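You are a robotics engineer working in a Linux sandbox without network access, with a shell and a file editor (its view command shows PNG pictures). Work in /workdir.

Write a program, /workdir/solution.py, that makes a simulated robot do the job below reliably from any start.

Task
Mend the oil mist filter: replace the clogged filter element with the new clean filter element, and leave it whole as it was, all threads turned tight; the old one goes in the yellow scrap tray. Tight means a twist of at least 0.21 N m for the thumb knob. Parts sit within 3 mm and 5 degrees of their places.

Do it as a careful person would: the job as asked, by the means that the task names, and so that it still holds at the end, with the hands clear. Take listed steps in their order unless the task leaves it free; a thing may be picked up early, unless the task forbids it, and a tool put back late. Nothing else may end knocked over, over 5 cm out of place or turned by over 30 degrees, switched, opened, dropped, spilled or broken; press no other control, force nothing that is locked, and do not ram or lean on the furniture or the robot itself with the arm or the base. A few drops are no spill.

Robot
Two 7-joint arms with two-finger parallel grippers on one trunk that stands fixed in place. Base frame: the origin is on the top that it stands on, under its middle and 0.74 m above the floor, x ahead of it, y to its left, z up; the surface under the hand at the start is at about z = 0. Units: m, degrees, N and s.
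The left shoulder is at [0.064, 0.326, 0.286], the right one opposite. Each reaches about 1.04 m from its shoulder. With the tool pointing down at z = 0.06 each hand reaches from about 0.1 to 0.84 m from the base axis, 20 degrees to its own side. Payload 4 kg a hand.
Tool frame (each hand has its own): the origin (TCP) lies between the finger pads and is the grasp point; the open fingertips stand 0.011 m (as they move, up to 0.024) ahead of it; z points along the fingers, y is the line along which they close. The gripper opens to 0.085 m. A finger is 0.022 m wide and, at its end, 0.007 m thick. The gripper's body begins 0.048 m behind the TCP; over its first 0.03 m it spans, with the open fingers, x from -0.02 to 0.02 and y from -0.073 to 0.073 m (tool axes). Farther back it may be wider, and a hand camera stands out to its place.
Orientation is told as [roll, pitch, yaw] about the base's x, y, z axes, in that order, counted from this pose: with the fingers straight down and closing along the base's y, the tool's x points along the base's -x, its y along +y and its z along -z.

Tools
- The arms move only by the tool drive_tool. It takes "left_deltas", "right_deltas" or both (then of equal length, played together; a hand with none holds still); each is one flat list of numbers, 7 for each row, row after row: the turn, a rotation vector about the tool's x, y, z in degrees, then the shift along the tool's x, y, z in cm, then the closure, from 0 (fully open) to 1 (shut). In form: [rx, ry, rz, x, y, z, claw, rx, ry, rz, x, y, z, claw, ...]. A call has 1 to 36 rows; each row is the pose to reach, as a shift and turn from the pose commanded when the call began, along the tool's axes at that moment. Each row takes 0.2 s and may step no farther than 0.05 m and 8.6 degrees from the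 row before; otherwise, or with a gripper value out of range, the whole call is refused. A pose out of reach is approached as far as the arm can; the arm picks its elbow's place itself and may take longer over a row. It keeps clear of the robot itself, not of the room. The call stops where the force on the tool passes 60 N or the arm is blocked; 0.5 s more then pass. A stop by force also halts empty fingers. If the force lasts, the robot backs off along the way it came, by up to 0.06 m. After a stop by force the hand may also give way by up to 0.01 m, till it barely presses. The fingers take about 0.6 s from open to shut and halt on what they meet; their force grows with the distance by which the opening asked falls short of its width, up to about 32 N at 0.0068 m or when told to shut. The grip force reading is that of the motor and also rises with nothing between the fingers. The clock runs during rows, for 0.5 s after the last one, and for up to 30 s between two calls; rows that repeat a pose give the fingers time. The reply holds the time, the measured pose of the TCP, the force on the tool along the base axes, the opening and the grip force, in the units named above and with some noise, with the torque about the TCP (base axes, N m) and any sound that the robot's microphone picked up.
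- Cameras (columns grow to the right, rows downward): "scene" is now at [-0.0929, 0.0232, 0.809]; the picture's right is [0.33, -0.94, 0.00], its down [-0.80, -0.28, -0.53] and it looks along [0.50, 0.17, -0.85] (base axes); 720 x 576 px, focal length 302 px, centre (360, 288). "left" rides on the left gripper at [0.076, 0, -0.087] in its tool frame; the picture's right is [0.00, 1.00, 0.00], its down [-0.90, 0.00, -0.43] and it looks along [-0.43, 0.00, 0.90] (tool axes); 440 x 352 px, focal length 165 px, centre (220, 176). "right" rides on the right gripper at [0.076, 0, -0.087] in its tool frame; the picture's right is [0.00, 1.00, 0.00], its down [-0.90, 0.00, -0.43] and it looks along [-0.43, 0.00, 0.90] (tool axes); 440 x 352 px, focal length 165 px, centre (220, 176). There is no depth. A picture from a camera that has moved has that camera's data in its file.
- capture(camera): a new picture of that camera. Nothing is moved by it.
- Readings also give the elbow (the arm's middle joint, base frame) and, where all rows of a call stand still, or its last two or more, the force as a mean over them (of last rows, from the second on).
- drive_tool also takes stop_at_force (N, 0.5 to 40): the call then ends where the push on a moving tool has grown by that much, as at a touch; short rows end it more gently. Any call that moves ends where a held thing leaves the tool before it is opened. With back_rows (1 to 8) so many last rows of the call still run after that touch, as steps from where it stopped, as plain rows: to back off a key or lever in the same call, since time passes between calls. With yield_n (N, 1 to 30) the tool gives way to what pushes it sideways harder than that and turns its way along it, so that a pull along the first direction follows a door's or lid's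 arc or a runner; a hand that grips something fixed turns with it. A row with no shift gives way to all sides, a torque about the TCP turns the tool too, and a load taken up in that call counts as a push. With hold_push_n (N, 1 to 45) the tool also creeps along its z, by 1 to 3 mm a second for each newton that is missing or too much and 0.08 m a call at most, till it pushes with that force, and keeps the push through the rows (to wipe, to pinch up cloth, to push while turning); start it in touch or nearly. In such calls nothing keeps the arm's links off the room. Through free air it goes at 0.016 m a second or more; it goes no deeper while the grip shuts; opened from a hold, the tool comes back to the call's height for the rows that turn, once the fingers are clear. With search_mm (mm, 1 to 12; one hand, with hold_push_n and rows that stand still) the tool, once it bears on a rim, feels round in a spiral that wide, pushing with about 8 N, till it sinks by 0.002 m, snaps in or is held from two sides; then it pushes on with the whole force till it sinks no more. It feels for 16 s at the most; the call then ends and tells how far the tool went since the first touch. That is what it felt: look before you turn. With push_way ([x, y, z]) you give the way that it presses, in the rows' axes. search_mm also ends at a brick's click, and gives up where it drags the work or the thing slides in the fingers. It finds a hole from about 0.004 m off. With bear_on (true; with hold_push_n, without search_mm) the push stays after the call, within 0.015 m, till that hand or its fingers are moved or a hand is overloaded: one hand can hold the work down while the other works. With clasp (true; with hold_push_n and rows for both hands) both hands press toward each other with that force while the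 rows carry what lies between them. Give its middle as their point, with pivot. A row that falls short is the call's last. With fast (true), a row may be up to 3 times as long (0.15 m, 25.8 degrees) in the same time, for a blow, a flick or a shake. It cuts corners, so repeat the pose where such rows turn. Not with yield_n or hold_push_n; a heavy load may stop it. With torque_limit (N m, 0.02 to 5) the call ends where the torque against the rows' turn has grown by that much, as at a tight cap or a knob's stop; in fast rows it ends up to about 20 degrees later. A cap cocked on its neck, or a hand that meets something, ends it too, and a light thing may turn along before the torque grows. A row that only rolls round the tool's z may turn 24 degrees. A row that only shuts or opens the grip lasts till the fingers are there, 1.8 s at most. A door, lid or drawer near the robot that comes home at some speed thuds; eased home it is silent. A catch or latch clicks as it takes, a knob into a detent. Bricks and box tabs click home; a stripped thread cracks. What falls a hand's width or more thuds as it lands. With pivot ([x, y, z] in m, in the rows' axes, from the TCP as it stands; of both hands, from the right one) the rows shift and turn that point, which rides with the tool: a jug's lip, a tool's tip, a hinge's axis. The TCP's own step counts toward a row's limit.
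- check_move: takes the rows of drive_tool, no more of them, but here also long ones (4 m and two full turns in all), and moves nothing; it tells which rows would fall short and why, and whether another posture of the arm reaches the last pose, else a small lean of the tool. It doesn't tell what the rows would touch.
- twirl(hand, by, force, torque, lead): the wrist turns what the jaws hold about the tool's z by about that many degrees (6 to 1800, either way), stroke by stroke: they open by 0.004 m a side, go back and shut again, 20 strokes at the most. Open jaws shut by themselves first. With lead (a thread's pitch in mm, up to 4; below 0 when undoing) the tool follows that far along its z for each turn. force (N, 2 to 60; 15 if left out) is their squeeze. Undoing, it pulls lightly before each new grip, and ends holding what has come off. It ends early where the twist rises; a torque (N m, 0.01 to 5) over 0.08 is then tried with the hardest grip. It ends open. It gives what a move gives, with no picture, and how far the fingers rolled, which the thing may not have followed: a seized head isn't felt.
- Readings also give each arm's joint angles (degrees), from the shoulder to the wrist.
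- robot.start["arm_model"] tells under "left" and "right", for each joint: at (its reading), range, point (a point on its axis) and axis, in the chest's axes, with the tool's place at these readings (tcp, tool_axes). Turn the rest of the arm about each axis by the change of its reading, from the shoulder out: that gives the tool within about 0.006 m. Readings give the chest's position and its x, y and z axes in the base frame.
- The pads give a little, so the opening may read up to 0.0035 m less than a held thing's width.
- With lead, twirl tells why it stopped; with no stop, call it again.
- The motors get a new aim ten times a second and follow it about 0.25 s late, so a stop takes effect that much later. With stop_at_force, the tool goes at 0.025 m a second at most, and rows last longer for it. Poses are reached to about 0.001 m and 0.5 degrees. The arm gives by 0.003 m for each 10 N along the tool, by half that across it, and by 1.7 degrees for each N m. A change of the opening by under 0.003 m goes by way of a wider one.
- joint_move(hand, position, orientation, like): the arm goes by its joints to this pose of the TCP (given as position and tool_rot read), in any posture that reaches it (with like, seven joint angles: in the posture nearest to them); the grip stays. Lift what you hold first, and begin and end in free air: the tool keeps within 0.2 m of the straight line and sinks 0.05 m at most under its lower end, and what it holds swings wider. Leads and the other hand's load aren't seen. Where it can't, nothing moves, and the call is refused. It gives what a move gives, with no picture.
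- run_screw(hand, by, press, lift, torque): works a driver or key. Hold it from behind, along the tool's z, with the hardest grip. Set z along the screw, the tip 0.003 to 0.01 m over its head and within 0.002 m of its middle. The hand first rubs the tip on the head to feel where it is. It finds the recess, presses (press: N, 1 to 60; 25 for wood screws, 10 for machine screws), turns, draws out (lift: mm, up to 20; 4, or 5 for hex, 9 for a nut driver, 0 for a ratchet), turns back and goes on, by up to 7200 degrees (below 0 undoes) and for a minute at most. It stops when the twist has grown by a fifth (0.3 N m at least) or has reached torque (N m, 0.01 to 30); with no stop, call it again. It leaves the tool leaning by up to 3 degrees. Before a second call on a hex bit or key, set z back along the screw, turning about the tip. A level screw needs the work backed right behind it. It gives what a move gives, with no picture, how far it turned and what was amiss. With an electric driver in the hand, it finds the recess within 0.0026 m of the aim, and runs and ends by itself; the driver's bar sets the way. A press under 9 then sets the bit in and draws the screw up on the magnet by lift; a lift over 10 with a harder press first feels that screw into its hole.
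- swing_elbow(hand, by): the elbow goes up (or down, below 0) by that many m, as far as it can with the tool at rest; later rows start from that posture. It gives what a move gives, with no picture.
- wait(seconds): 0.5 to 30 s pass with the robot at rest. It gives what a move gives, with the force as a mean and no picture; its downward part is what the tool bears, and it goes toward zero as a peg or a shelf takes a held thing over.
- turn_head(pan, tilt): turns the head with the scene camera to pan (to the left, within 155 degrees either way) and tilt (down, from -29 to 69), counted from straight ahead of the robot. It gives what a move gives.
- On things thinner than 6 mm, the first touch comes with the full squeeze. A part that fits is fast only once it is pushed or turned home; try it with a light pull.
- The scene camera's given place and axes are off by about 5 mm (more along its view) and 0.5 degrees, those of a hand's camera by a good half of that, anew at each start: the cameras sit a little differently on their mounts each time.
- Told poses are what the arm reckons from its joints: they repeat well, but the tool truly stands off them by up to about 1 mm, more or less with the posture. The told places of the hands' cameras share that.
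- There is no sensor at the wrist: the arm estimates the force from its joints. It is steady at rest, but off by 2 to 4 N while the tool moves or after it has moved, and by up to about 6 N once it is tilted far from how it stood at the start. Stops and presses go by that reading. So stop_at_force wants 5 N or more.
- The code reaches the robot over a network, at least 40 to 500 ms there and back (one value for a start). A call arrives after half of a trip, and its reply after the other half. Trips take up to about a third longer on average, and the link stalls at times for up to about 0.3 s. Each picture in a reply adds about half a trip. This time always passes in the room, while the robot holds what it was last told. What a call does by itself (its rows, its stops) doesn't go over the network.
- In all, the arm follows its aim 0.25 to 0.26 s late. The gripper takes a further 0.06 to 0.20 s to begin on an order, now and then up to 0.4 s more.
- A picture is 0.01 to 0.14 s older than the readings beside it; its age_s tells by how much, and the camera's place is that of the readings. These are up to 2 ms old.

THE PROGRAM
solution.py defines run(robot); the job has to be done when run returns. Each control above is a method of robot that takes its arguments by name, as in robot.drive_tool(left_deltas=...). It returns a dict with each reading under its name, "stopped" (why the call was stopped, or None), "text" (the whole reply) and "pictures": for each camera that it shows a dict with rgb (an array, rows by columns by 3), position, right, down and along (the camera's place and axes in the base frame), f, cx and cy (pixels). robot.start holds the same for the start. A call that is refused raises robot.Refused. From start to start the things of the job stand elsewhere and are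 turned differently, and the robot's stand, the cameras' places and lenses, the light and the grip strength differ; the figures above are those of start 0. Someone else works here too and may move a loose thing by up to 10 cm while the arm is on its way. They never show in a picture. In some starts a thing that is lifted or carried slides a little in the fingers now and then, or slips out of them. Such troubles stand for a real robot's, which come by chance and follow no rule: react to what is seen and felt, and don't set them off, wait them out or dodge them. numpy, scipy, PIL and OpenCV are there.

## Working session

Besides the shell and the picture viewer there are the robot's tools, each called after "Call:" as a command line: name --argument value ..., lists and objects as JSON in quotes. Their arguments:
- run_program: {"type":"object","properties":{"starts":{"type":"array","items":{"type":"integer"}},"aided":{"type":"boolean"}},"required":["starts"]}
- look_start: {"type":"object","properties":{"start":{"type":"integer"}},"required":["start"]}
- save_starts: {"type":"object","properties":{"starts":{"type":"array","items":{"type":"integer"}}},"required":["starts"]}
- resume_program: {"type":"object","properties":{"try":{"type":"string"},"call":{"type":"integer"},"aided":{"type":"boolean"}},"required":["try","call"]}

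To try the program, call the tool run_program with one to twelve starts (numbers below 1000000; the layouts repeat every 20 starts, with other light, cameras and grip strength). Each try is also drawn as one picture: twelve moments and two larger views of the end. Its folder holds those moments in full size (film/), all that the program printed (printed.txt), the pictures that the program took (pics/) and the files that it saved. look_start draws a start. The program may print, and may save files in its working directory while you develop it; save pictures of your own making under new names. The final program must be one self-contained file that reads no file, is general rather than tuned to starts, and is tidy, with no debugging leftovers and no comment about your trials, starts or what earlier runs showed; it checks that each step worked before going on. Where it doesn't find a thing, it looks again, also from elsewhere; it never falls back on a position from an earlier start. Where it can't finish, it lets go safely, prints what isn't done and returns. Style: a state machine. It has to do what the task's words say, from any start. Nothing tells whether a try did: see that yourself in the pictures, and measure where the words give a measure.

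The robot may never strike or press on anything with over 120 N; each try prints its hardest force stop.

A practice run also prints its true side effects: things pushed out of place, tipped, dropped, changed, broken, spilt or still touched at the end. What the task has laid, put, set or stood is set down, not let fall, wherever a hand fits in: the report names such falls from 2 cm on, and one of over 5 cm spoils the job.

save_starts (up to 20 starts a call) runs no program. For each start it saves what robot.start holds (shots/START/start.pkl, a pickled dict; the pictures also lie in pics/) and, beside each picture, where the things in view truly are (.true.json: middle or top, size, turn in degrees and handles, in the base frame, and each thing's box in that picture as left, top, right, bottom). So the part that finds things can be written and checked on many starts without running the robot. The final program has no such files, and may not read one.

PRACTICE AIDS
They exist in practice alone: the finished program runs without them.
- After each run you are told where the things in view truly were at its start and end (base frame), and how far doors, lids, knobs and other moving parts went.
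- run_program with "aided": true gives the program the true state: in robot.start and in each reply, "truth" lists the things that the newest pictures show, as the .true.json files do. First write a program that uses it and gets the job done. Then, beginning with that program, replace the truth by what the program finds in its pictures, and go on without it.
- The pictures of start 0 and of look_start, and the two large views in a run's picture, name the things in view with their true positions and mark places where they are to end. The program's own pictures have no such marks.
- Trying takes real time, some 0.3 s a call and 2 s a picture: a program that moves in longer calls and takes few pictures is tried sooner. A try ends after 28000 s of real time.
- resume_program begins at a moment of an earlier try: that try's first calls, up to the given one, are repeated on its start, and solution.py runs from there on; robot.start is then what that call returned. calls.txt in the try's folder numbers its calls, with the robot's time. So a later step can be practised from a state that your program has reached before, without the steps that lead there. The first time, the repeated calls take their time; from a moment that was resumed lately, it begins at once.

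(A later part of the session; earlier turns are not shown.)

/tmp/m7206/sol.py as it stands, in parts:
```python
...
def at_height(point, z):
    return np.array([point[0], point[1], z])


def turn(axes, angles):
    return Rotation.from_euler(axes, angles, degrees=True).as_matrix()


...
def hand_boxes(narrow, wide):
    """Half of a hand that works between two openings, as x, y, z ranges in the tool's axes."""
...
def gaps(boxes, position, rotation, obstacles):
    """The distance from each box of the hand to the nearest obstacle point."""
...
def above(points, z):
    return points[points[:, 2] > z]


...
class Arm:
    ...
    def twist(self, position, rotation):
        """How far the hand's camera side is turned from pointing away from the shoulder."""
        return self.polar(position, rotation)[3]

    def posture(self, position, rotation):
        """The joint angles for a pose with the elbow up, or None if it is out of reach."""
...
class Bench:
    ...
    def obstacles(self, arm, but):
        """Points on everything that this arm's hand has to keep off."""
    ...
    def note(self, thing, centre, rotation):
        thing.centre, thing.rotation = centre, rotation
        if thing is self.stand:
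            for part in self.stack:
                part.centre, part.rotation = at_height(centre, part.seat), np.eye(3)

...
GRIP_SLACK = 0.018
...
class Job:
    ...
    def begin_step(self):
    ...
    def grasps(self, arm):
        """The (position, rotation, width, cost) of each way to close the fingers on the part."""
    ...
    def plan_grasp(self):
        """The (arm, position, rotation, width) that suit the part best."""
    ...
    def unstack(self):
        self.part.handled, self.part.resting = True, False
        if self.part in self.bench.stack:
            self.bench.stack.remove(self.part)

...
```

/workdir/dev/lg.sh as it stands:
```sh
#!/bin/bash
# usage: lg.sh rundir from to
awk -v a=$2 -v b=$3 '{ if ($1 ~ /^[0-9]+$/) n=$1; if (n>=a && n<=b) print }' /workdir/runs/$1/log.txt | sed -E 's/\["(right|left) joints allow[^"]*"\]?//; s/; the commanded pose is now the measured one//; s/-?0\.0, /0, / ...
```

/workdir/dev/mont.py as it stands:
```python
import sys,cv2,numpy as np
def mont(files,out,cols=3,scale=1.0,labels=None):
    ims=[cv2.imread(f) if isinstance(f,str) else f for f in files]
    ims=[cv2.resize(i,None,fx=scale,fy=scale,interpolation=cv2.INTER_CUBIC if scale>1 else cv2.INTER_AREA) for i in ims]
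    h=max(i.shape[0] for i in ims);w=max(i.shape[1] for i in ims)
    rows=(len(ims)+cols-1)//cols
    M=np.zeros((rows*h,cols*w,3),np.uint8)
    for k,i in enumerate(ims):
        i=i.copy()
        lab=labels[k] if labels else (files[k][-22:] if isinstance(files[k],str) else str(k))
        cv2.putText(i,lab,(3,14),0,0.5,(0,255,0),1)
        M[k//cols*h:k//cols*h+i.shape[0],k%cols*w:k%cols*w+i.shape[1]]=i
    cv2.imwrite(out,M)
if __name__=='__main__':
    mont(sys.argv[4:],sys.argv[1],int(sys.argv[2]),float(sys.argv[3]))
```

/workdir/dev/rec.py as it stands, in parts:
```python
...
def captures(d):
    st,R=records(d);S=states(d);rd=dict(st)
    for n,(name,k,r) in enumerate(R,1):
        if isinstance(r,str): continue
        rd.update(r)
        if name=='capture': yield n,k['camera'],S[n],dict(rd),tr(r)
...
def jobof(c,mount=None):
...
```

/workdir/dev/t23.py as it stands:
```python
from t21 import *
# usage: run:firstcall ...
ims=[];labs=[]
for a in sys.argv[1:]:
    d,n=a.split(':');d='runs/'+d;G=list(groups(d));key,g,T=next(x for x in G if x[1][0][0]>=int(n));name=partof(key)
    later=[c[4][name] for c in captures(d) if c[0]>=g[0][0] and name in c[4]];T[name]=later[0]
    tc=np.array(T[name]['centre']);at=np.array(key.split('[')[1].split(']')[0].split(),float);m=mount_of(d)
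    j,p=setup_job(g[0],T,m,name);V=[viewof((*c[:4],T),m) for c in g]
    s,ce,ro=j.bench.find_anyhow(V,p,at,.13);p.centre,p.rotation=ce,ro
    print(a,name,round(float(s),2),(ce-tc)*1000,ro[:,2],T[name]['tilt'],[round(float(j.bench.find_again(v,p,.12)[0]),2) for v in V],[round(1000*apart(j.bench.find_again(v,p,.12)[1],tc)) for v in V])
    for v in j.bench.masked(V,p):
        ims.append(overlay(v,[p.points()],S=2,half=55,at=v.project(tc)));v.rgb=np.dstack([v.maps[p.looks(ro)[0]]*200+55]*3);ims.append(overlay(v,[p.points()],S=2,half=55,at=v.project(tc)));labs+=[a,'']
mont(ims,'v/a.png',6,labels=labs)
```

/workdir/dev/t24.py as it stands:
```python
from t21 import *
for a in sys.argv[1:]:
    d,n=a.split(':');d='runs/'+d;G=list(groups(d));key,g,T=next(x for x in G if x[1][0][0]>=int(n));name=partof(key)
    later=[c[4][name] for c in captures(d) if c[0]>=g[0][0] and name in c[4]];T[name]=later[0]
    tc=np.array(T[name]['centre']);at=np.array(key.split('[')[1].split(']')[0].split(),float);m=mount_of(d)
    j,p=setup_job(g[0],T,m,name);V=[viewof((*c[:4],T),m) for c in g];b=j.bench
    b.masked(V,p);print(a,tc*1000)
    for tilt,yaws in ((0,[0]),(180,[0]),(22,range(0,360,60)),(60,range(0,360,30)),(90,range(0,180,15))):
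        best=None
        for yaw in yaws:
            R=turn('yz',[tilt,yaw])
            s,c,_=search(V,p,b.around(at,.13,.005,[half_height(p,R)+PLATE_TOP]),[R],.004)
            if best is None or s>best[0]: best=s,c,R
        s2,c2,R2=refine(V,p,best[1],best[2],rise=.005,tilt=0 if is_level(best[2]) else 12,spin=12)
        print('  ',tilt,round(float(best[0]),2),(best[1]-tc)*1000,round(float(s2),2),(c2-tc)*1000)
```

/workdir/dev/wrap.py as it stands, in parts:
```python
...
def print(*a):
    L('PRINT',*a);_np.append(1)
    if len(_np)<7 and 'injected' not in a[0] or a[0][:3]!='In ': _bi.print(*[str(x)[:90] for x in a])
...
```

Call:
run_program --starts '[106,49,58,63,72,65]' --aided true

```text
start 106: the program ran to its end; ended at 786 s after 398 calls; force stops 0; side effects: none; picture: runs/016_start106/film.png
truly, at the start (base frame, m): filter stand middle [0.343, 0.25, 0.073], turned -95.0 degrees; clean filter element middle [0.332, 0.448, 0.028], turned 12.0 degrees; filter housing middle [0.343, 0.25, 0.078], turned -95.0 degrees; charcoal disc middle [0.343, 0.25, 0.124], turned -95.0 degrees; vent hood middle [0.343, 0.25, 0.131], turned -95.0 degrees; thumb knob middle [0.343, 0.25, 0.146], turned -95.0 degrees; scrap tray top [0.372, -0.064, 0.004], turned -121.0 degrees; yellow scrap tray middle [0.372, -0.064, 0.015], turned -121.0 degrees; spares board middle [0.308, 0.56, 0.008], turned -83.0 degrees; filter leaflet middle [0.586, 0.305, 0.133], turned -93.0 degrees
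truly, at the end (base frame, m): filter stand middle [0.343, 0.251, 0.073], turned -95.0 degrees; clean filter element middle [0.343, 0.251, 0.074], turned -44.0 degrees; filter housing middle [0.343, 0.251, 0.078], turned -95.0 degrees; charcoal disc middle [0.343, 0.251, 0.124], turned -95.0 degrees; vent hood middle [0.343, 0.251, 0.131], turned -94.0 degrees; thumb knob middle [0.343, 0.251, 0.146], turned -171.0 degrees; clogged filter element middle [0.376, -0.069, 0.032], turned -125.0 degrees; scrap tray top [0.372, -0.064, 0.004], turned -121.0 degrees; spares board middle [0.308, 0.56, 0.008], turned -83.0 degrees; yellow scrap tray middle [0.372, -0.064, 0.015], turned -121.0 degrees
probe [(0.4, 0.32)]
The filter is whole and tight, with the clean element; the old one is in the tray.
398 calls 863 s: survey calibrate search study S approach unscrew lift set_down | S S S S S M approach study M M M M agl mount set_down agl mount tighten check_seat | approach | finish

start 49: the program ran to its end; ended at 1380 s after 734 calls; force stops 0; side effects: none; picture: runs/016_start49/film.png
truly, at the start (base frame, m): filter stand middle [0.206, 0.034, 0.073], turned -69.0 degrees; clean filter element middle [0.15, 0.24, 0.028], turned -142.0 degrees; filter housing middle [0.206, 0.034, 0.078], turned -69.0 degrees; vent hood middle [0.206, 0.034, 0.131], turned -69.0 degrees; thumb knob middle [0.206, 0.034, 0.146], turned -69.0 degrees; scrap tray top [0.213, -0.165, 0.004], turned -90.0 degrees; filter leaflet middle [0.521, 0.077, 0.133], turned -90.0 degrees; yellow scrap tray middle [0.213, -0.165, 0.015], turned -90.0 degrees; spares board middle [0.274, 0.393, 0.008], turned -117.0 degrees
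truly, at the end (base frame, m): filter stand middle [0.207, 0.034, 0.073], turned -69.0 degrees; filter housing middle [0.207, 0.034, 0.078], turned -5.0 degrees; charcoal disc middle [0.207, 0.035, 0.124], turned 83.0 degrees; vent hood middle [0.207, 0.035, 0.131], turned 26.0 degrees; thumb knob middle [0.207, 0.034, 0.146], turned 144.0 degrees; clogged filter element middle [0.223, -0.137, 0.032], turned -85.0 degrees; scrap tray top [0.213, -0.165, 0.004], turned -90.0 degrees; yellow scrap tray middle [0.213, -0.165, 0.015], turned -90.0 degrees; spares board middle [0.274, 0.393, 0.008], turned -117.0 degrees; filter leaflet middle [0.521, 0.077, 0.133], turned -90.0 degrees
In lift: a part left the fingers
In lift: a part left the fingers
In grasp: the filter housing is not in the fingers
The filter is whole and tight, with the clean element; the old one is in the tray.
734 calls 1224 s: survey calibrate search study approach | approach unscrew lift recover study approach | agl recover study agl recover study agl recover study S agl recover study approach study search study S S S S M M approach grasp recover study agl recover study approach M approach M M agl recover study study approach approach grasp recover study approach grasp recover study search study search study search study search study search study agl set_down agl turn_up set_down agl mount tighten check_seat | approa

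start 58: the program ran to its end; ended at 1249 s after 662 calls; force stops 0; side effects: none; picture: runs/016_start58/film.png
truly, at the start (base frame, m): filter stand middle [0.36, 0.225, 0.073], turned -52.0 degrees; clean filter element middle [0.388, 0.391, 0.043], turned -115.0 degrees; filter housing middle [0.36, 0.225, 0.078], turned -52.0 degrees; vent hood middle [0.36, 0.225, 0.131], turned -52.0 degrees; thumb knob middle [0.36, 0.225, 0.146], turned -52.0 degrees; scrap tray top [0.309, -0.087, 0.004], turned -101.0 degrees; yellow scrap tray middle [0.309, -0.087, 0.015], turned -101.0 degrees; filter leaflet middle [0.589, 0.177, 0.133], turned -93.0 degrees; spares board middle [0.365, 0.429, 0.008], turned -71.0 degrees
truly, at the end (base frame, m): filter stand middle [0.361, 0.225, 0.073], turned -51.0 degrees; filter housing middle [0.361, 0.225, 0.078], turned -53.0 degrees; vent hood middle [0.361, 0.225, 0.131], turned -155.0 degrees; thumb knob middle [0.361, 0.225, 0.146], turned 103.0 degrees; clogged filter element middle [0.31, -0.08, 0.032], turned -68.0 degrees; scrap tray top [0.309, -0.087, 0.004], turned -101.0 degrees; yellow scrap tray middle [0.309, -0.087, 0.015], turned -101.0 degrees; spares board middle [0.365, 0.429, 0.008], turned -71.0 degrees
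In turn_up: the hands touched
The filter is whole and tight, with the clean element; the old one is in the tray.
662 calls 1239 s: survey calibrate search study S approach unscrew lift set_down | S S S S S agl recover study agl turn_up recover set_down agl turn_up set_down M agl recover study M agl recover study M agl recover study agl mount set_down M agl recover study agl turn_up set_down M approach study agl recover study approach unscrew lift mount set_down agl mount tighten check_seat | approach | finish

start 63: the program ran to its end; ended at 201 s after 96 calls; force stops 0; side effects: none; picture: runs/016_start63/film.png
truly, at the start (base frame, m): filter stand middle [0.239, 0.078, 0.073], turned -30.0 degrees; clean filter element middle [0.256, 0.322, 0.028], turned 55.0 degrees; filter housing middle [0.239, 0.078, 0.078], turned -30.0 degrees; vent hood middle [0.239, 0.078, 0.131], turned -30.0 degrees; thumb knob middle [0.239, 0.078, 0.146], turned -30.0 degrees; scrap tray top [0.205, -0.149, 0.004], turned -100.0 degrees; filter leaflet middle [0.503, 0.195, 0.133], turned -83.0 degrees; yellow scrap tray middle [0.205, -0.149, 0.015], turned -100.0 degrees; spares board middle [0.231, 0.453, 0.008], turned -74.0 degrees
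truly, at the end (base frame, m): filter stand middle [0.239, 0.078, 0.073], turned -30.0 degrees; clean filter element middle [0.256, 0.322, 0.028], turned 55.0 degrees; filter housing middle [0.239, 0.078, 0.078], turned -30.0 degrees; charcoal disc middle [0.239, 0.078, 0.124], turned -30.0 degrees; vent hood middle [0.239, 0.078, 0.131], turned -30.0 degrees; thumb knob middle [0.193, 0.098, 0.028], turned -93.0 degrees; scrap tray top [0.205, -0.149, 0.004], turned -100.0 degrees; spares board middle [0.231, 0.453, 0.008], turned -74.0 degrees; yellow scrap tray middle [0.205, -0.149, 0.015], turned -100.0 degrees
In approach: no hand can get at the thumb knob
Not done: stand the thumb knob on the table; stand the vent hood on the table; stand the c
96 calls 280 s: survey calibrate search study approach | approach unscrew lift recover study approach give_up

start 72: the program ran to its end; ended at 1438 s after 620 calls; force stops 0; side effects: none; picture: runs/016_start72/film.png
truly, at the start (base frame, m): filter stand middle [0.212, 0.084, 0.073], turned -75.0 degrees; clean filter element middle [0.269, 0.48, 0.028], turned 170.0 degrees; filter housing middle [0.212, 0.084, 0.078], turned -75.0 degrees; vent hood middle [0.212, 0.084, 0.131], turned -75.0 degrees; thumb knob middle [0.212, 0.084, 0.146], turned -75.0 degrees; scrap tray top [0.278, -0.143, 0.004], turned -94.0 degrees; filter leaflet middle [0.575, 0.114, 0.133], turned -89.0 degrees; yellow scrap tray middle [0.278, -0.143, 0.015], turned -94.0 degrees; spares board middle [0.248, 0.362, 0.008], turned -84.0 degrees
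truly, at the end (base frame, m): filter stand middle [0.212, 0.084, 0.073], turned -75.0 degrees; filter housing middle [0.212, 0.084, 0.078], turned -74.0 degrees; charcoal disc middle [0.212, 0.084, 0.124], turned -67.0 degrees; vent hood middle [0.212, 0.084, 0.131], turned 29.0 degrees; thumb knob middle [0.212, 0.084, 0.146], turned -54.0 degrees; clogged filter element middle [0.273, -0.138, 0.032], turned -101.0 degrees; scrap tray top [0.278, -0.146, 0.004], turned -93.0 degrees; yellow scrap tray middle [0.278, -0.146, 0.015], turned -93.0 degrees; spares board middle [0.248, 0.363, 0.008], turned -84.0 degrees; filter leaflet middle [0.575, 0.114, 0.133], turned -89.0 degrees
In set_down: a part left the fingers
The filter is whole and tight, with the clean element; the old one is in the tray.
620 calls 1348 s: survey calibrate search study agl recover study approach | approach unscrew lift set_down | S S S agl recover study search study agl turn_up set_down | S M M M agl recover study agl set_down M agl recover study study agl turn_up set_down recover study agl turn_up set_down M agl recover study search study approach grasp recover study agl mount tighten check_seat | approach | finish

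start 65: the program ran to its end; ended at 1020 s after 541 calls; force stops 0; side effects: none; picture: runs/016_start65/film.png
truly, at the start (base frame, m): filter stand middle [0.219, 0.067, 0.073], turned -64.0 degrees; clean filter element middle [0.325, 0.221, 0.028], turned -88.0 degrees; filter housing middle [0.219, 0.067, 0.078], turned -64.0 degrees; vent hood middle [0.219, 0.067, 0.131], turned -64.0 degrees; thumb knob middle [0.219, 0.067, 0.146], turned -64.0 degrees; scrap tray top [0.294, -0.164, 0.004], turned -104.0 degrees; filter leaflet middle [0.536, 0.126, 0.133], turned -86.0 degrees; spares board middle [0.305, 0.364, 0.008], turned -70.0 degrees; yellow scrap tray middle [0.294, -0.164, 0.015], turned -104.0 degrees
truly, at the end (base frame, m): filter stand middle [0.219, 0.067, 0.073], turned -64.0 degrees; clean filter element middle [0.22, 0.068, 0.074], turned -85.0 degrees; seal disc middle [0.22, 0.068, 0.107], turned 27.0 degrees; filter housing middle [0.22, 0.068, 0.078], turned 79.0 degrees; charcoal disc middle [0.219, 0.068, 0.124], turned -175.0 degrees; vent hood middle [0.219, 0.068, 0.131], turned 65.0 degrees; thumb knob middle [0.219, 0.067, 0.146], turned 121.0 degrees; clogged filter element middle [0.284, -0.169, 0.025], turned 35.0 degrees; scrap tray top [0.294, -0.164, 0.004], turned -104.0 degrees; yellow scrap tray middle [0.294, -0.164, 0.015], turned -104.0 degrees; spares board middle [0.305, 0.364, 0.008], turned -70.0 degrees; filter leaflet middle [0.537, 0.126, 0.133], turned -86.0 degrees
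The filter is whole and tight, with the clean element; the old one is in the tray.
541 calls 1052 s: survey calibrate search study approach | approach unscrew lift recover study S agl recover study S agl recover study study approach | agl recover study search study agl turn_up set_down | agl recover study S approach agl recover study S M M agl turn_up set_down M M M agl mount tighten check_seat | approach | finish
```

```bash
cd /workdir; grep -n "== MOUNT thumb" runs/016_start106/log.txt | cut -c1-200; n=$(awk '/== MOUNT thumb/{f=1} f&&/^[0-9]/{print $1;exit}' runs/016_start106/log.txt); dev/lg.sh 016_start106 $((n-5)) $((n+42)) 200
```

```text
394:== MOUNT thumb knob ROD [0.205  0.1719 0.0095] [0. 0. 1.] stand [0.3422 0.2516 0.    ] hold [-0.0004  0.      0.0153] rt 620
419:== MOUNT thumb knob ROD [0.2047 0.1717 0.0095] [0. 0. 1.] stand [0.3422 0.2516 0.    ] hold [ 0.0004 -0.      0.0153] rt 643
314 capture right true [0.205,0.171,0.01] [0,0.019] tilt 0 yaw -126.0 stand [0.343,0.25] -95.0
== GRASP thumb knob ROD [0.205 0.1719 0.0095] [0. 0. 1.] stand [0.3422 0.2516 0. ] hold None rt 616
315 R drive ([-0.3,0.7,-0.11,0.02,0.04,1.94,0.42],2) -> t 583 [0.2051,0.172,0.0507] [-0.1,0.1,-106.2] F [-0.4,-1.3,-0.8] Tz 0.18 w 0.0491 j3 -12 
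316 R drive ([-0.1,-0.1,-0.11,-0.01,-0.01,2.55,0.42],7) saf=8 -> t 585 [0.2052,0.1723,0.0248] [-0.1,0.1,-105.8] F [-0.4,0.8,-1.2] Tz 0.15 w 0.0491 j3 -11 
317 R drive ([0,0,0,0,0,0,1.0],1) -> t 586 [0.2049,0.1723,0.0248] [0.3,0.3,-105.8] F [-1.1,-0.6,0.8] Tz 0.06 w 0.03 j3 -11 
== LIFT thumb knob ROD [0.205 0.1719 0.0095] [0. 0. 1.] stand [0.3422 0.2516 0. ] hold [-0.0004 0. 0.0153] rt 618
318 R drive ([0,0,0,0.09,0.09,-17.0,1.0],9) -> t 589 [0.2058,0.1717,0.1955] [0.3,0.3,-105.7] F [1.5,0.5,-1.1] Tz -0.02 w 0.0297 j3 -14 
== MOUNT thumb knob ROD [0.205 0.1719 0.0095] [0. 0. 1.] stand [0.3422 0.2516 0. ] hold [-0.0004 0. 0.0153] rt 620
319 R drive ([0.27,-0.33,10.18,11.38,10.97,0.19,1.0],6) -> t 591 [0.3425,0.2517,0.1939] [-0.2,-0.3,-116.1] F [0.2,-0.6,-1.9] Tz 0.04 w 0.0297 j3 -10 
320 capture right true [0.343,0.25,0.175] [0.165,0.185] tilt 2 yaw -139.0 stand [0.343,0.25] -95.0
== SET_DOWN thumb knob ROD [0.3422 0.2513 0.1786] [0.0054 0.0032 1. ] stand [0.3422 0.2516 0. ] hold [-0.0004 0. 0.0193] rt 623
321 R drive ([0,0,0,0,0,-0.49,1.0],1) -> t 592 [0.3422,0.2514,0.1992] [-0.2,-0.3,-116.0] F [0.5,-1.0,-1.5] Tz -0.14 w 0.0297 j3 -10 
322 R drive ([-0.23,0.28,-9.98,-13.24,-8.91,0.14,1.0],6) -> t 594 [0.2036,0.1715,0.198] [-0.1,0.2,-106.2] F [2.2,-0.2,0.0] Tz -0.14 w 0.0292 j3 -14 
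323 capture right true [0.204,0.17,0.184] [0.174,0.194] tilt 1 yaw -129.0 stand [0.343,0.25] -95.0
324 R drive ([-0.1,-0.2,-0.18,-0.04,0.07,13.72,1.0],12) -> t 597 [0.205,0.1709,0.061] [0.3,0.1,-105.8] F [0.2,-1.4,-0.5] Tz 0.1 w 0.0292 j3 -12 
325 R drive ([0.3,-0.1,0.22,0.02,-0.13,4.82,1.0],20) saf=5.0 -> t 601 [0.2043,0.1719,0.024] [0,0,-106.1] F [0.1,-0.9,0.9] Tz 0.2 w 0.0292 j3 -12 stopped in row 17: the force on the tool changed by as 
326 R drive ([0,0,0,0,0,0,0.42],1) -> t 602 [0.2043,0.1719,0.024] [0,0,-106.1] F [0.3,0.3,0.7] Tz 0.2 w 0.0491 j3 -12 
327 R drive ([0,0,0,0,0,-5.0,0.42],4) -> t 604 [0.2047,0.1716,0.0742] [0,0,-106.1] F [0.5,1.8,-1.2] Tz -0.05 w 0.0491 j3 -13 
328 R drive ([0,0,0,0,0,0,0.0],1) -> t 605 [0.2043,0.1717,0.074] [0,0,-106.1] F [0.4,1.6,-0.4] Tz 0.0 w 0.0853 j3 -13 
329 capture right true [0.205,0.171,0.01] [0,0.019] tilt 0 yaw -129.0 stand [0.343,0.25] -95.0
== APPROACH thumb knob ROD [0.2046 0.1714 0.0095] [0. 0. 1.] stand [0.3422 0.2516 0. ] hold None rt 634
330 R drive ([0,0,0,0,0,-11.6,0.0],4) -> t 607 [0.2043,0.1717,0.1901] [0,0.1,-106.1] F [1.0,0.9,-2.3] Tz 0.04 w 0.0853 j3 -15 
331 R drive ([0,-0.1,-0.01,-0.02,0.04,0.01,0.0],1) -> t 608 [0.2041,0.1719,0.1896] [0,0,-106.1] F [0.8,0.4,-2.6] Tz 0.09 w 0.0853 j3 -15 
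332 capture right true [0.205,0.171,0.01] [0,0.019] tilt 0 yaw -129.0 stand [0.343,0.25] -95.0
333 R drive ([0,0,-0.01,0.03,0.06,11.94,0.0],8) -> t 610 [0.2056,0.1717,0.0702] [0,-0.2,-106.1] F [0.5,-0.3,1.1] Tz 0.2 w 0.0853 j3 -13 
334 capture right true [0.205,0.171,0.01] [0,0.019] tilt 0 yaw -129.0 stand [0.343,0.25] -95.0
== GRASP thumb knob ROD [0.2047 0.1717 0.0095] [0. 0. 1.] stand [0.3422 0.2516 0. ] hold None rt 639
335 R drive ([0,0.2,-0.01,-0.02,-0.09,2.0,0.42],2) -> t 612 [0.2041,0.1717,0.0505] [0,-0.2,-106.1] F [0.9,-0.6,-1.6] Tz 0.1 w 0.0491 j3 -12 
336 R drive ([0,0.2,-0.01,0.02,0.06,2.53,0.42],7) saf=8 -> t 614 [0.2045,0.1714,0.0251] [0,-0.2,-106.1] F [0.6,-0.6,1.5] Tz 0.08 w 0.0491 j3 -12 
337 R drive ([0,0,0,0,0,0,1.0],1) -> t 615 [0.2046,0.1712,0.0248] [-0.2,0.2,-106.1] F [0.3,0.4,-2.0] Tz 0.05 w 0.0297 j3 -12 
== LIFT thumb knob ROD [0.2047 0.1717 0.0095] [0. 0. 1.] stand [0.3422 0.2516 0. ] hold [ 0.0004 -0. 0.0153] rt 641
338 R drive ([0,0,0,0.06,-0.06,-17.0,1.0],9) -> t 618 [0.2043,0.172,0.196] [-0.2,0.3,-106.1] F [-0.7,3.6,-1.5] Tz -0.11 w 0.0297 j3 -15 
== MOUNT thumb knob ROD [0.2047 0.1717 0.0095] [0. 0. 1.] stand [0.3422 0.2516 0. ] hold [ 0.0004 -0. 0.0153] rt 643
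339 R drive ([-0.23,-0.28,9.78,11.47,11.04,0.14,1.0],6) -> t 619 [0.3426,0.2511,0.1941] [0,-0.2,-115.9] F [0.3,-0.1,-0.9] Tz -0.12 w 0.0297 j3 -11 
340 capture right true [0.343,0.25,0.179] [0.169,0.189] tilt 1 yaw -138.0 stand [0.343,0.25] -95.0
341 R drive ([0,0.2,-0.02,-0.01,-0.06,0.6,1.0],1) -> t 620 [0.3415,0.2515,0.1884] [0.1,-0.1,-115.8] F [-1.1,1.8,-1.2] Tz 0.0 w 0.0297 j3 -11 
342 R drive ([0.1,0.1,0.08,0.01,-0.01,3.26,1.0],11) saf=5.0 -> t 623 [0.3421,0.2514,0.1678] [0,-0.1,-115.8] F [1.6,1.6,-0.1] Tz 0.09 w 0.0297 j3 -11 stopped in row 9: the force on the tool changed by 
== TIGHTEN thumb knob ROD [0.3428 0.2514 0.1788] [0.0015 0.0031 1. ] stand [0.3422 0.2516 0. ] hold [0.0004 0. 0.0153] rt 648
343 R drive ([0,0,125.0,0,0,0.15,1.0],7) -> t 625 [0.3419,0.2506,0.1674] [0,0,118.8] F [0.3,-3.1,1.2] Tz 0.24 w 0.0297 j3 54 
344 R drive ([0,0,0,0,0,-0.5,1.0],2) -> t 626 [0.3419,0.2506,0.1675] [0,0,119.0] F [0.3,-3.1,-7.1] Tz 0.19 w 0.0297 j3 54 
345 R drive ([0,0,0,0,0,0.5,1.0],2) -> t 627 [0.3419,0.2506,0.1674] [0,0,119.0] F [-0.5,-5.1,-0.8] Tz 0.18 w 0.0297 j3 54 
346 R drive ([0,0,0,0,0,0,0.49],1) -> t 629 [0.3419,0.2506,0.1676] [-0.1,-0.1,119.1] F [-1.1,0.1,0.1] Tz 0.17 w 0.0432 j3 54 
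347 R drive ([-0.1,0.1,-0.02,-0.07,-0.07,-0.03,0.49],1) -> t 630 [0.3415,0.2524,0.1662] [0,0,119.1] F [-0.1,-0.2,1.2] Tz 0.18 w 0.0432 j3 54 
348 R drive ([0,0,-250,0,0,0,0.49],13) -> t 634 [0.3426,0.2528,0.1661] [0,-0.2,9.3] F [0.2,0.1,-0.4] Tz -0.02 w 0.0432 j3 -56 
349 R drive ([0,0,0,0,0,0,1.0],1) -> t 636 [0.3426,0.2509,0.1674] [-0.4,-0.1,9.1] F [-2.1,-4.5,1.4] Tz -0.14 w 0.0321 j3 -56 
350 R drive ([0,0,250,0,0,0.07,1.0],13) torque_limit=0.3 -> t 640 [0.3412,0.252,0.1668] [0,0.1,119.1] F [-1.4,-5.0,1.1] Tz -0.03 w 0.0321 j3 56 
351 R drive ([0,0,0,0,0,0,0.49],1) -> t 642 [0.3412,0.252,0.1668] [0,0,119.1] F [0.4,-1.5,-0.4] Tz 0.0 w 0.0435 j3 56 
352 R drive ([0,0,-250,0,0,0,0.49],13) -> t 646 [0.3425,0.2528,0.1656] [0,-0.1,9.5] F [0.1,0.6,0.6] Tz 0.1 w 0.0435 j3 -50 
353 R drive ([0,0,0,0,0,0,1.0],1) -> t 648 [0.3433,0.2509,0.166] [-0.3,-0.1,9.0] F [-0.6,-4.8,-0.9] Tz 0.11 w 0.03 j3 -50 
354 R drive ([0,0,250,0,0,0.07,1.0],13) torque_limit=0.3 -> t 653 [0.3409,0.2521,0.1654] [-0.1,-0.3,119.0] F [-0.9,-4.8,-1.6] Tz -0.01 w 0.0297 j3 52 
355 R drive ([0,0,0,0,0,0,0.49],1) -> t 654 [0.3418,0.2523,0.1653] [0.1,0.2,119.0] F [-0.9,1.9,-0.8] Tz 0.01 w 0.0435 j3 52 
356 R drive ([0,0,-250,0,0,0,0.49],13) -> t 658 [0.3415,0.2526,0.1651] [0,-0.3,9.4] F [-0.8,0,-1.1] Tz 0.11 w 0.0435 j3 -50 
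357 R drive ([0,0,0,0,0,0,1.0],1) -> t 660 [0.3423,0.2511,0.1656] [-0.3,-0.3,9.2] F [-0.8,-5.1,0.8] Tz 0.02 w 0.0316 j3 -50 
358 R drive ([0,0,250,0,0,0.07,1.0],13) torque_limit=0.3 -> t 664 [0.3412,0.2516,0.1648] [0.1,0.2,119.2] F [-1.4,-4.5,-2.0] Tz 0.1 w 0.0316 j3 52 
359 R drive ([0,0,0,0,0,0,0.49],1) -> t 666 [0.3412,0.2516,0.1648] [0,0.2,119.2] F [0.1,1.0,0.2] Tz 0.06 w 0.0432 j3 52 
360 R drive ([0,0,-250,0,0,0,0.49],13) -> t 671 [0.3421,0.2528,0.1644] [0,-0.3,9.1] F [-2.0,-0.5,0.1] Tz 0.04 w 0.0432 j3 -50 
361 R drive ([0,0,0,0,0,0,1.0],1) -> t 672 [0.3426,0.2511,0.1648] [-0.4,-0.3,9.1] F [-1.0,-3.6,-0.1] Tz -0.08 w 0.0305 j3 -50 
```

```bash
cd /workdir; sed -n 296,346p runs/015_start106/calls.txt | paste - - - - ; ls runs/015_start106/pics | grep right.png | tail -12 | paste -s
```

```text
296 552.8 s drive_tool	297 553.8 s drive_tool	298 554.9 s drive_tool	299 556.7 s drive_tool
300 556.8 s capture	301 559.1 s drive_tool	302 559.2 s capture	303 560.3 s drive_tool
304 562.3 s drive_tool	305 563.5 s drive_tool	306 566.0 s drive_tool	307 568.0 s drive_tool
308 568.1 s capture	309 569.0 s drive_tool	310 571.6 s drive_tool	311 574.2 s drive_tool
312 575.2 s drive_tool	313 576.2 s drive_tool	314 577.8 s drive_tool	315 578.6 s drive_tool
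316 583.1 s drive_tool	317 584.3 s drive_tool	318 588.7 s drive_tool	319 590.3 s drive_tool
320 594.9 s drive_tool	321 596.1 s drive_tool	322 601.8 s drive_tool	323 603.2 s drive_tool
324 607.9 s drive_tool	325 608.9 s drive_tool	326 614.5 s drive_tool	327 616.0 s drive_tool
328 620.5 s drive_tool	329 622.1 s drive_tool	330 627.9 s drive_tool	331 629.3 s drive_tool
332 633.8 s drive_tool	333 635.5 s drive_tool	334 639.9 s drive_tool	335 641.4 s drive_tool
336 645.8 s drive_tool	337 647.0 s drive_tool	338 651.9 s drive_tool	339 653.7 s drive_tool
340 658.3 s drive_tool	341 660.0 s drive_tool	342 664.9 s drive_tool	343 666.5 s drive_tool
344 668.7 s drive_tool	345 670.6 s swing_elbow	346 703.1 s twirl	
300_right.png	306_right.png	314_right.png	320_right.png	322_right.png	328_right.png	336_right.png	342_right.png	344_right.png	350_right.png	396_right.png	402_right.png
```

```bash
cd /workdir; export OMP_NUM_THREADS=1; grep "==" runs/016_start63/log.txt | tail -4 | cut -c1-200; cat > dev/t27.py <<'E'
from rec import *
d='runs/016_start63';c=list(captures(d))[-1];T={}
for x in captures(d): T.update(x[4])
j=jobof((*c[:4],T));b=j.bench;j.steps.pop(0);j.begin_step();p=j.part;j.unstack()
j.clean.centre=np.array(T['clean filter element']['centre'])
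def tryit(ce):
    b.note(p,ce,np.eye(3))
    try:
        a,pos,R,w=j.plan_grasp();return a.side[0]+'%d'%round(np.degrees(np.arccos(-R[2,2])))
    except Stuck: return '--'
print(tryit(np.array([.193,.098,.0255])))
a=j.arms[0];obs=b.obstacles(a,p);out=[]
for pos,R,w,cost in j.grasps(a):
    boxes=hand_boxes(w,w+GRIP_SLACK);room=gaps(boxes,pos,R,above(obs,.0175));out.append((room.min(),round(a.twist(pos,R)),R[:,2].round(2).tolist(),room*1000,a.posture(pos,R) is not None,a.posture(at_height(pos,.187),R) is not None))
for o in sorted(out,key=lambda o:-np.minimum(o[3],5).sum())[:8]: print(o)
for r in (.046,.05,.055,.06,.07):
    print(r,[tryit(b.stand.centre+turn('z',az)@[r,0,.0255]) for az in range(0,360,30)],flush=True)
E
timeout 550 python -W ignore dev/t27.py
```

```text
== RECOVER thumb knob TABLE [0.2388 0.0776 0.1527] [0. 0. 1.] stand [0.2388 0.0776 0.    ] hold [0.0002 0.     0.0164] rt 265
== STUDY thumb knob TABLE [0.1929 0.0973 0.0095] [0. 0. 1.] stand [0.2388 0.0776 0.    ] hold None rt 267
== APPROACH thumb knob TABLE [0.2032 0.0967 0.0315] [0.6241 0.7813 0.    ] stand [0.2388 0.0776 0.    ] hold None rt 276
== GIVE_UP thumb knob TABLE [0.2032 0.0967 0.0315] [0.6241 0.7813 0.    ] stand [0.2388 0.0776 0.    ] hold None rt 276
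r20
(np.float64(0.002772396576689184), 90, [0.33, -0.1, -0.94], array([ 2.8,  6.6, 12.8, 21.8,  8.9, 61.7]), True, True)
(np.float64(0.0018213179029853718), 75, [0.29, -0.18, -0.94], array([ 1.8,  5.6, 12. , 21.5,  8.6, 62.7]), True, True)
(np.float64(0.0004306960858005693), 89, [0.48, -0.15, -0.87], array([ 0.4,  7.1, 18.1, 32.2, 25.6, 61.7]), True, True)
(np.float64(0.00043069608580056234), -91, [0.48, -0.15, -0.87], array([ 0.4,  7.1, 18.1, 32.2, 25.6,  7.8]), True, True)
(np.float64(0.0001339325123700056), -106, [0.42, -0.27, -0.87], array([ 0.1,  6.1, 17.2, 32. ,  8.1,  7.6]), True, True)
(np.float64(0.00013393251236999693), 74, [0.42, -0.27, -0.87], array([ 0.1,  6.1, 17.2, 32. ,  8.1, 52.9]), True, True)
(np.float64(0.0), 90, [0.17, -0.05, -0.98], array([ 3.3,  5. ,  7.1, 11.1,  0. , 61.7]), True, True)
(np.float64(0.0), -90, [0.33, -0.1, -0.94], array([ 2.8,  6.6, 12.8, 21.8,  8.9,  0. ]), True, True)
0.046 ['r20', 'r20', 'l20', '--', '--', 'r20', 'r20', '--', 'l20', 'l20', 'r20', 'r20']
0.05 ['r30', 'r30', 'r30', 'r30', 'r20', 'r20', 'r20', '--', 'l30', 'l20', 'r30', 'r30']
0.055 ['r30', 'r30', 'r30', 'r30', 'r20', 'r20', 'r30', 'l20', 'l30', 'l20', 'r30', 'r30']
0.06 ['r20', 'r20', 'r30', 'r30', 'r20', 'r20', 'r20', 'l20', 'l20', 'l20', 'r20', 'r20']
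0.07 ['r20', 'r20', 'r20', 'r20', 'r30', 'r20', 'r20', 'l20', 'l20', 'l20', 'r20', 'r20']
```

```bash
cd /workdir; export OMP_NUM_THREADS=1; sed -i 's/v.maps\[p.looks(ro)\[0\]\]\*200+55/np.clip(v.maps[p.looks(ro)[0]]*70+40,0,255)/; s/S=2,half=55/S=3,half=36/g' dev/t23.py; grep -n "== STUDY thumb" -A2 runs/016_start49/log.txt | grep -v "^--" | cut -c1-90 | awk 'NR%3!=0' | paste - - | cut -c1-130;  python -W ignore dev/t24.py 016_start63:80; python -W ignore dev/t23.py 016_start63:80 016_start49:80 016_start49:520
```

```text
103:== STUDY thumb knob TABLE [0.1629 0.0523 0.0095] [0. 0. 1.] stand [0.2072 0.0349 0.   	104-90    R drive ([0.2, -0.0, 0.28, 0.
591:== STUDY thumb knob ROD [0.2441 0.0174 0.0095] [0. 0. 1.] stand [0.2072 0.0349 0.    ]	592-471    R drive ([-0.1, -0.2, 0.23, 
598:== STUDY thumb knob ROD [ 0.1787 -0.0615  0.0189] [-0.807  -0.2331  0.5426] stand [0.2	599-477    R drive ([0.09, 0.2, -4.13, 
635:== STUDY thumb knob ROD [ 0.1813 -0.0618  0.0315] [1.     0.0047 0.    ] stand [0.2072	636-508    R drive ([0.1, 0.27, -49.65,
666:== STUDY thumb knob ROD [ 0.181  -0.0578  0.0315] [-0.9769 -0.2136  0.    ] stand [0.2	667-534    R drive ([-0.33, -0.27, -50.
683:== STUDY thumb knob ROD [ 0.1929 -0.0064  0.0319] [0.2304 0.9731 0.    ] stand [0.2072	684-549    R drive ([0.0, 0.0, -51.36, 
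697:== STUDY thumb knob ROD [0.4465 0.2972 0.0238] [0.7865 0.6176 0.    ] stand [0.2072 0.	698-561    L drive ([0.06, 0.08, 50.83,
720:== STUDY thumb knob ROD [ 0.2017 -0.0522  0.0321] [-0.83    0.5577  0.    ] stand [0.2	721-582    R drive ([-0.3, -0.05, -17.5
744:== STUDY thumb knob ROD [ 0.2219 -0.0248  0.0309] [0.9509 0.3095 0.    ] stand [0.2072	745-604    R drive ([-0.28, -0.14, -52.
752:== STUDY thumb knob ROD [0.1818 0.0081 0.0212] [0. 0. 1.] stand [0.2072 0.0349 0.    ]	753-610    R drive ([-0.1, -0.01, -8.18
016_start63:80 [193.  98.  28.]
   0 0.69 [ 9.9 -0.7 -2.5] 0.48 [11.5 -1.3  6.6]
   180 0.7 [ 9.9 -0.7 -2.5] 0.49 [ 6.7 -2.1 -5.8]
   22 0.67 [ 9.9 -0.7  2.6] 0.45 [ 6.6 -0.8  8.1]
   60 0.75 [9.9 4.3 6.2] 0.58 [11.8  3.5 12.4]
   90 0.76 [ 4.9 -0.7  3.5] 0.51 [ 9.7 -2.9 11.1]
016_start63:80 thumb knob 0.48 [11.5 -1.3  6.6] [0. 0. 1.] 0 [0.42, 0.57, 0.42] [34, 4, 32]
016_start49:80 thumb knob 0.89 [ 0.4  0.1 -1.1] [0. 0. 1.] 0 [0.94, 0.73, 0.98] [1, 0, 1]
016_start49:520 thumb knob 0.61 [ 2.1  4.6 13.5] [-1.  -0.2  0. ] 90 [0.46, 0.44, 0.67] [6, 5, 5]
```

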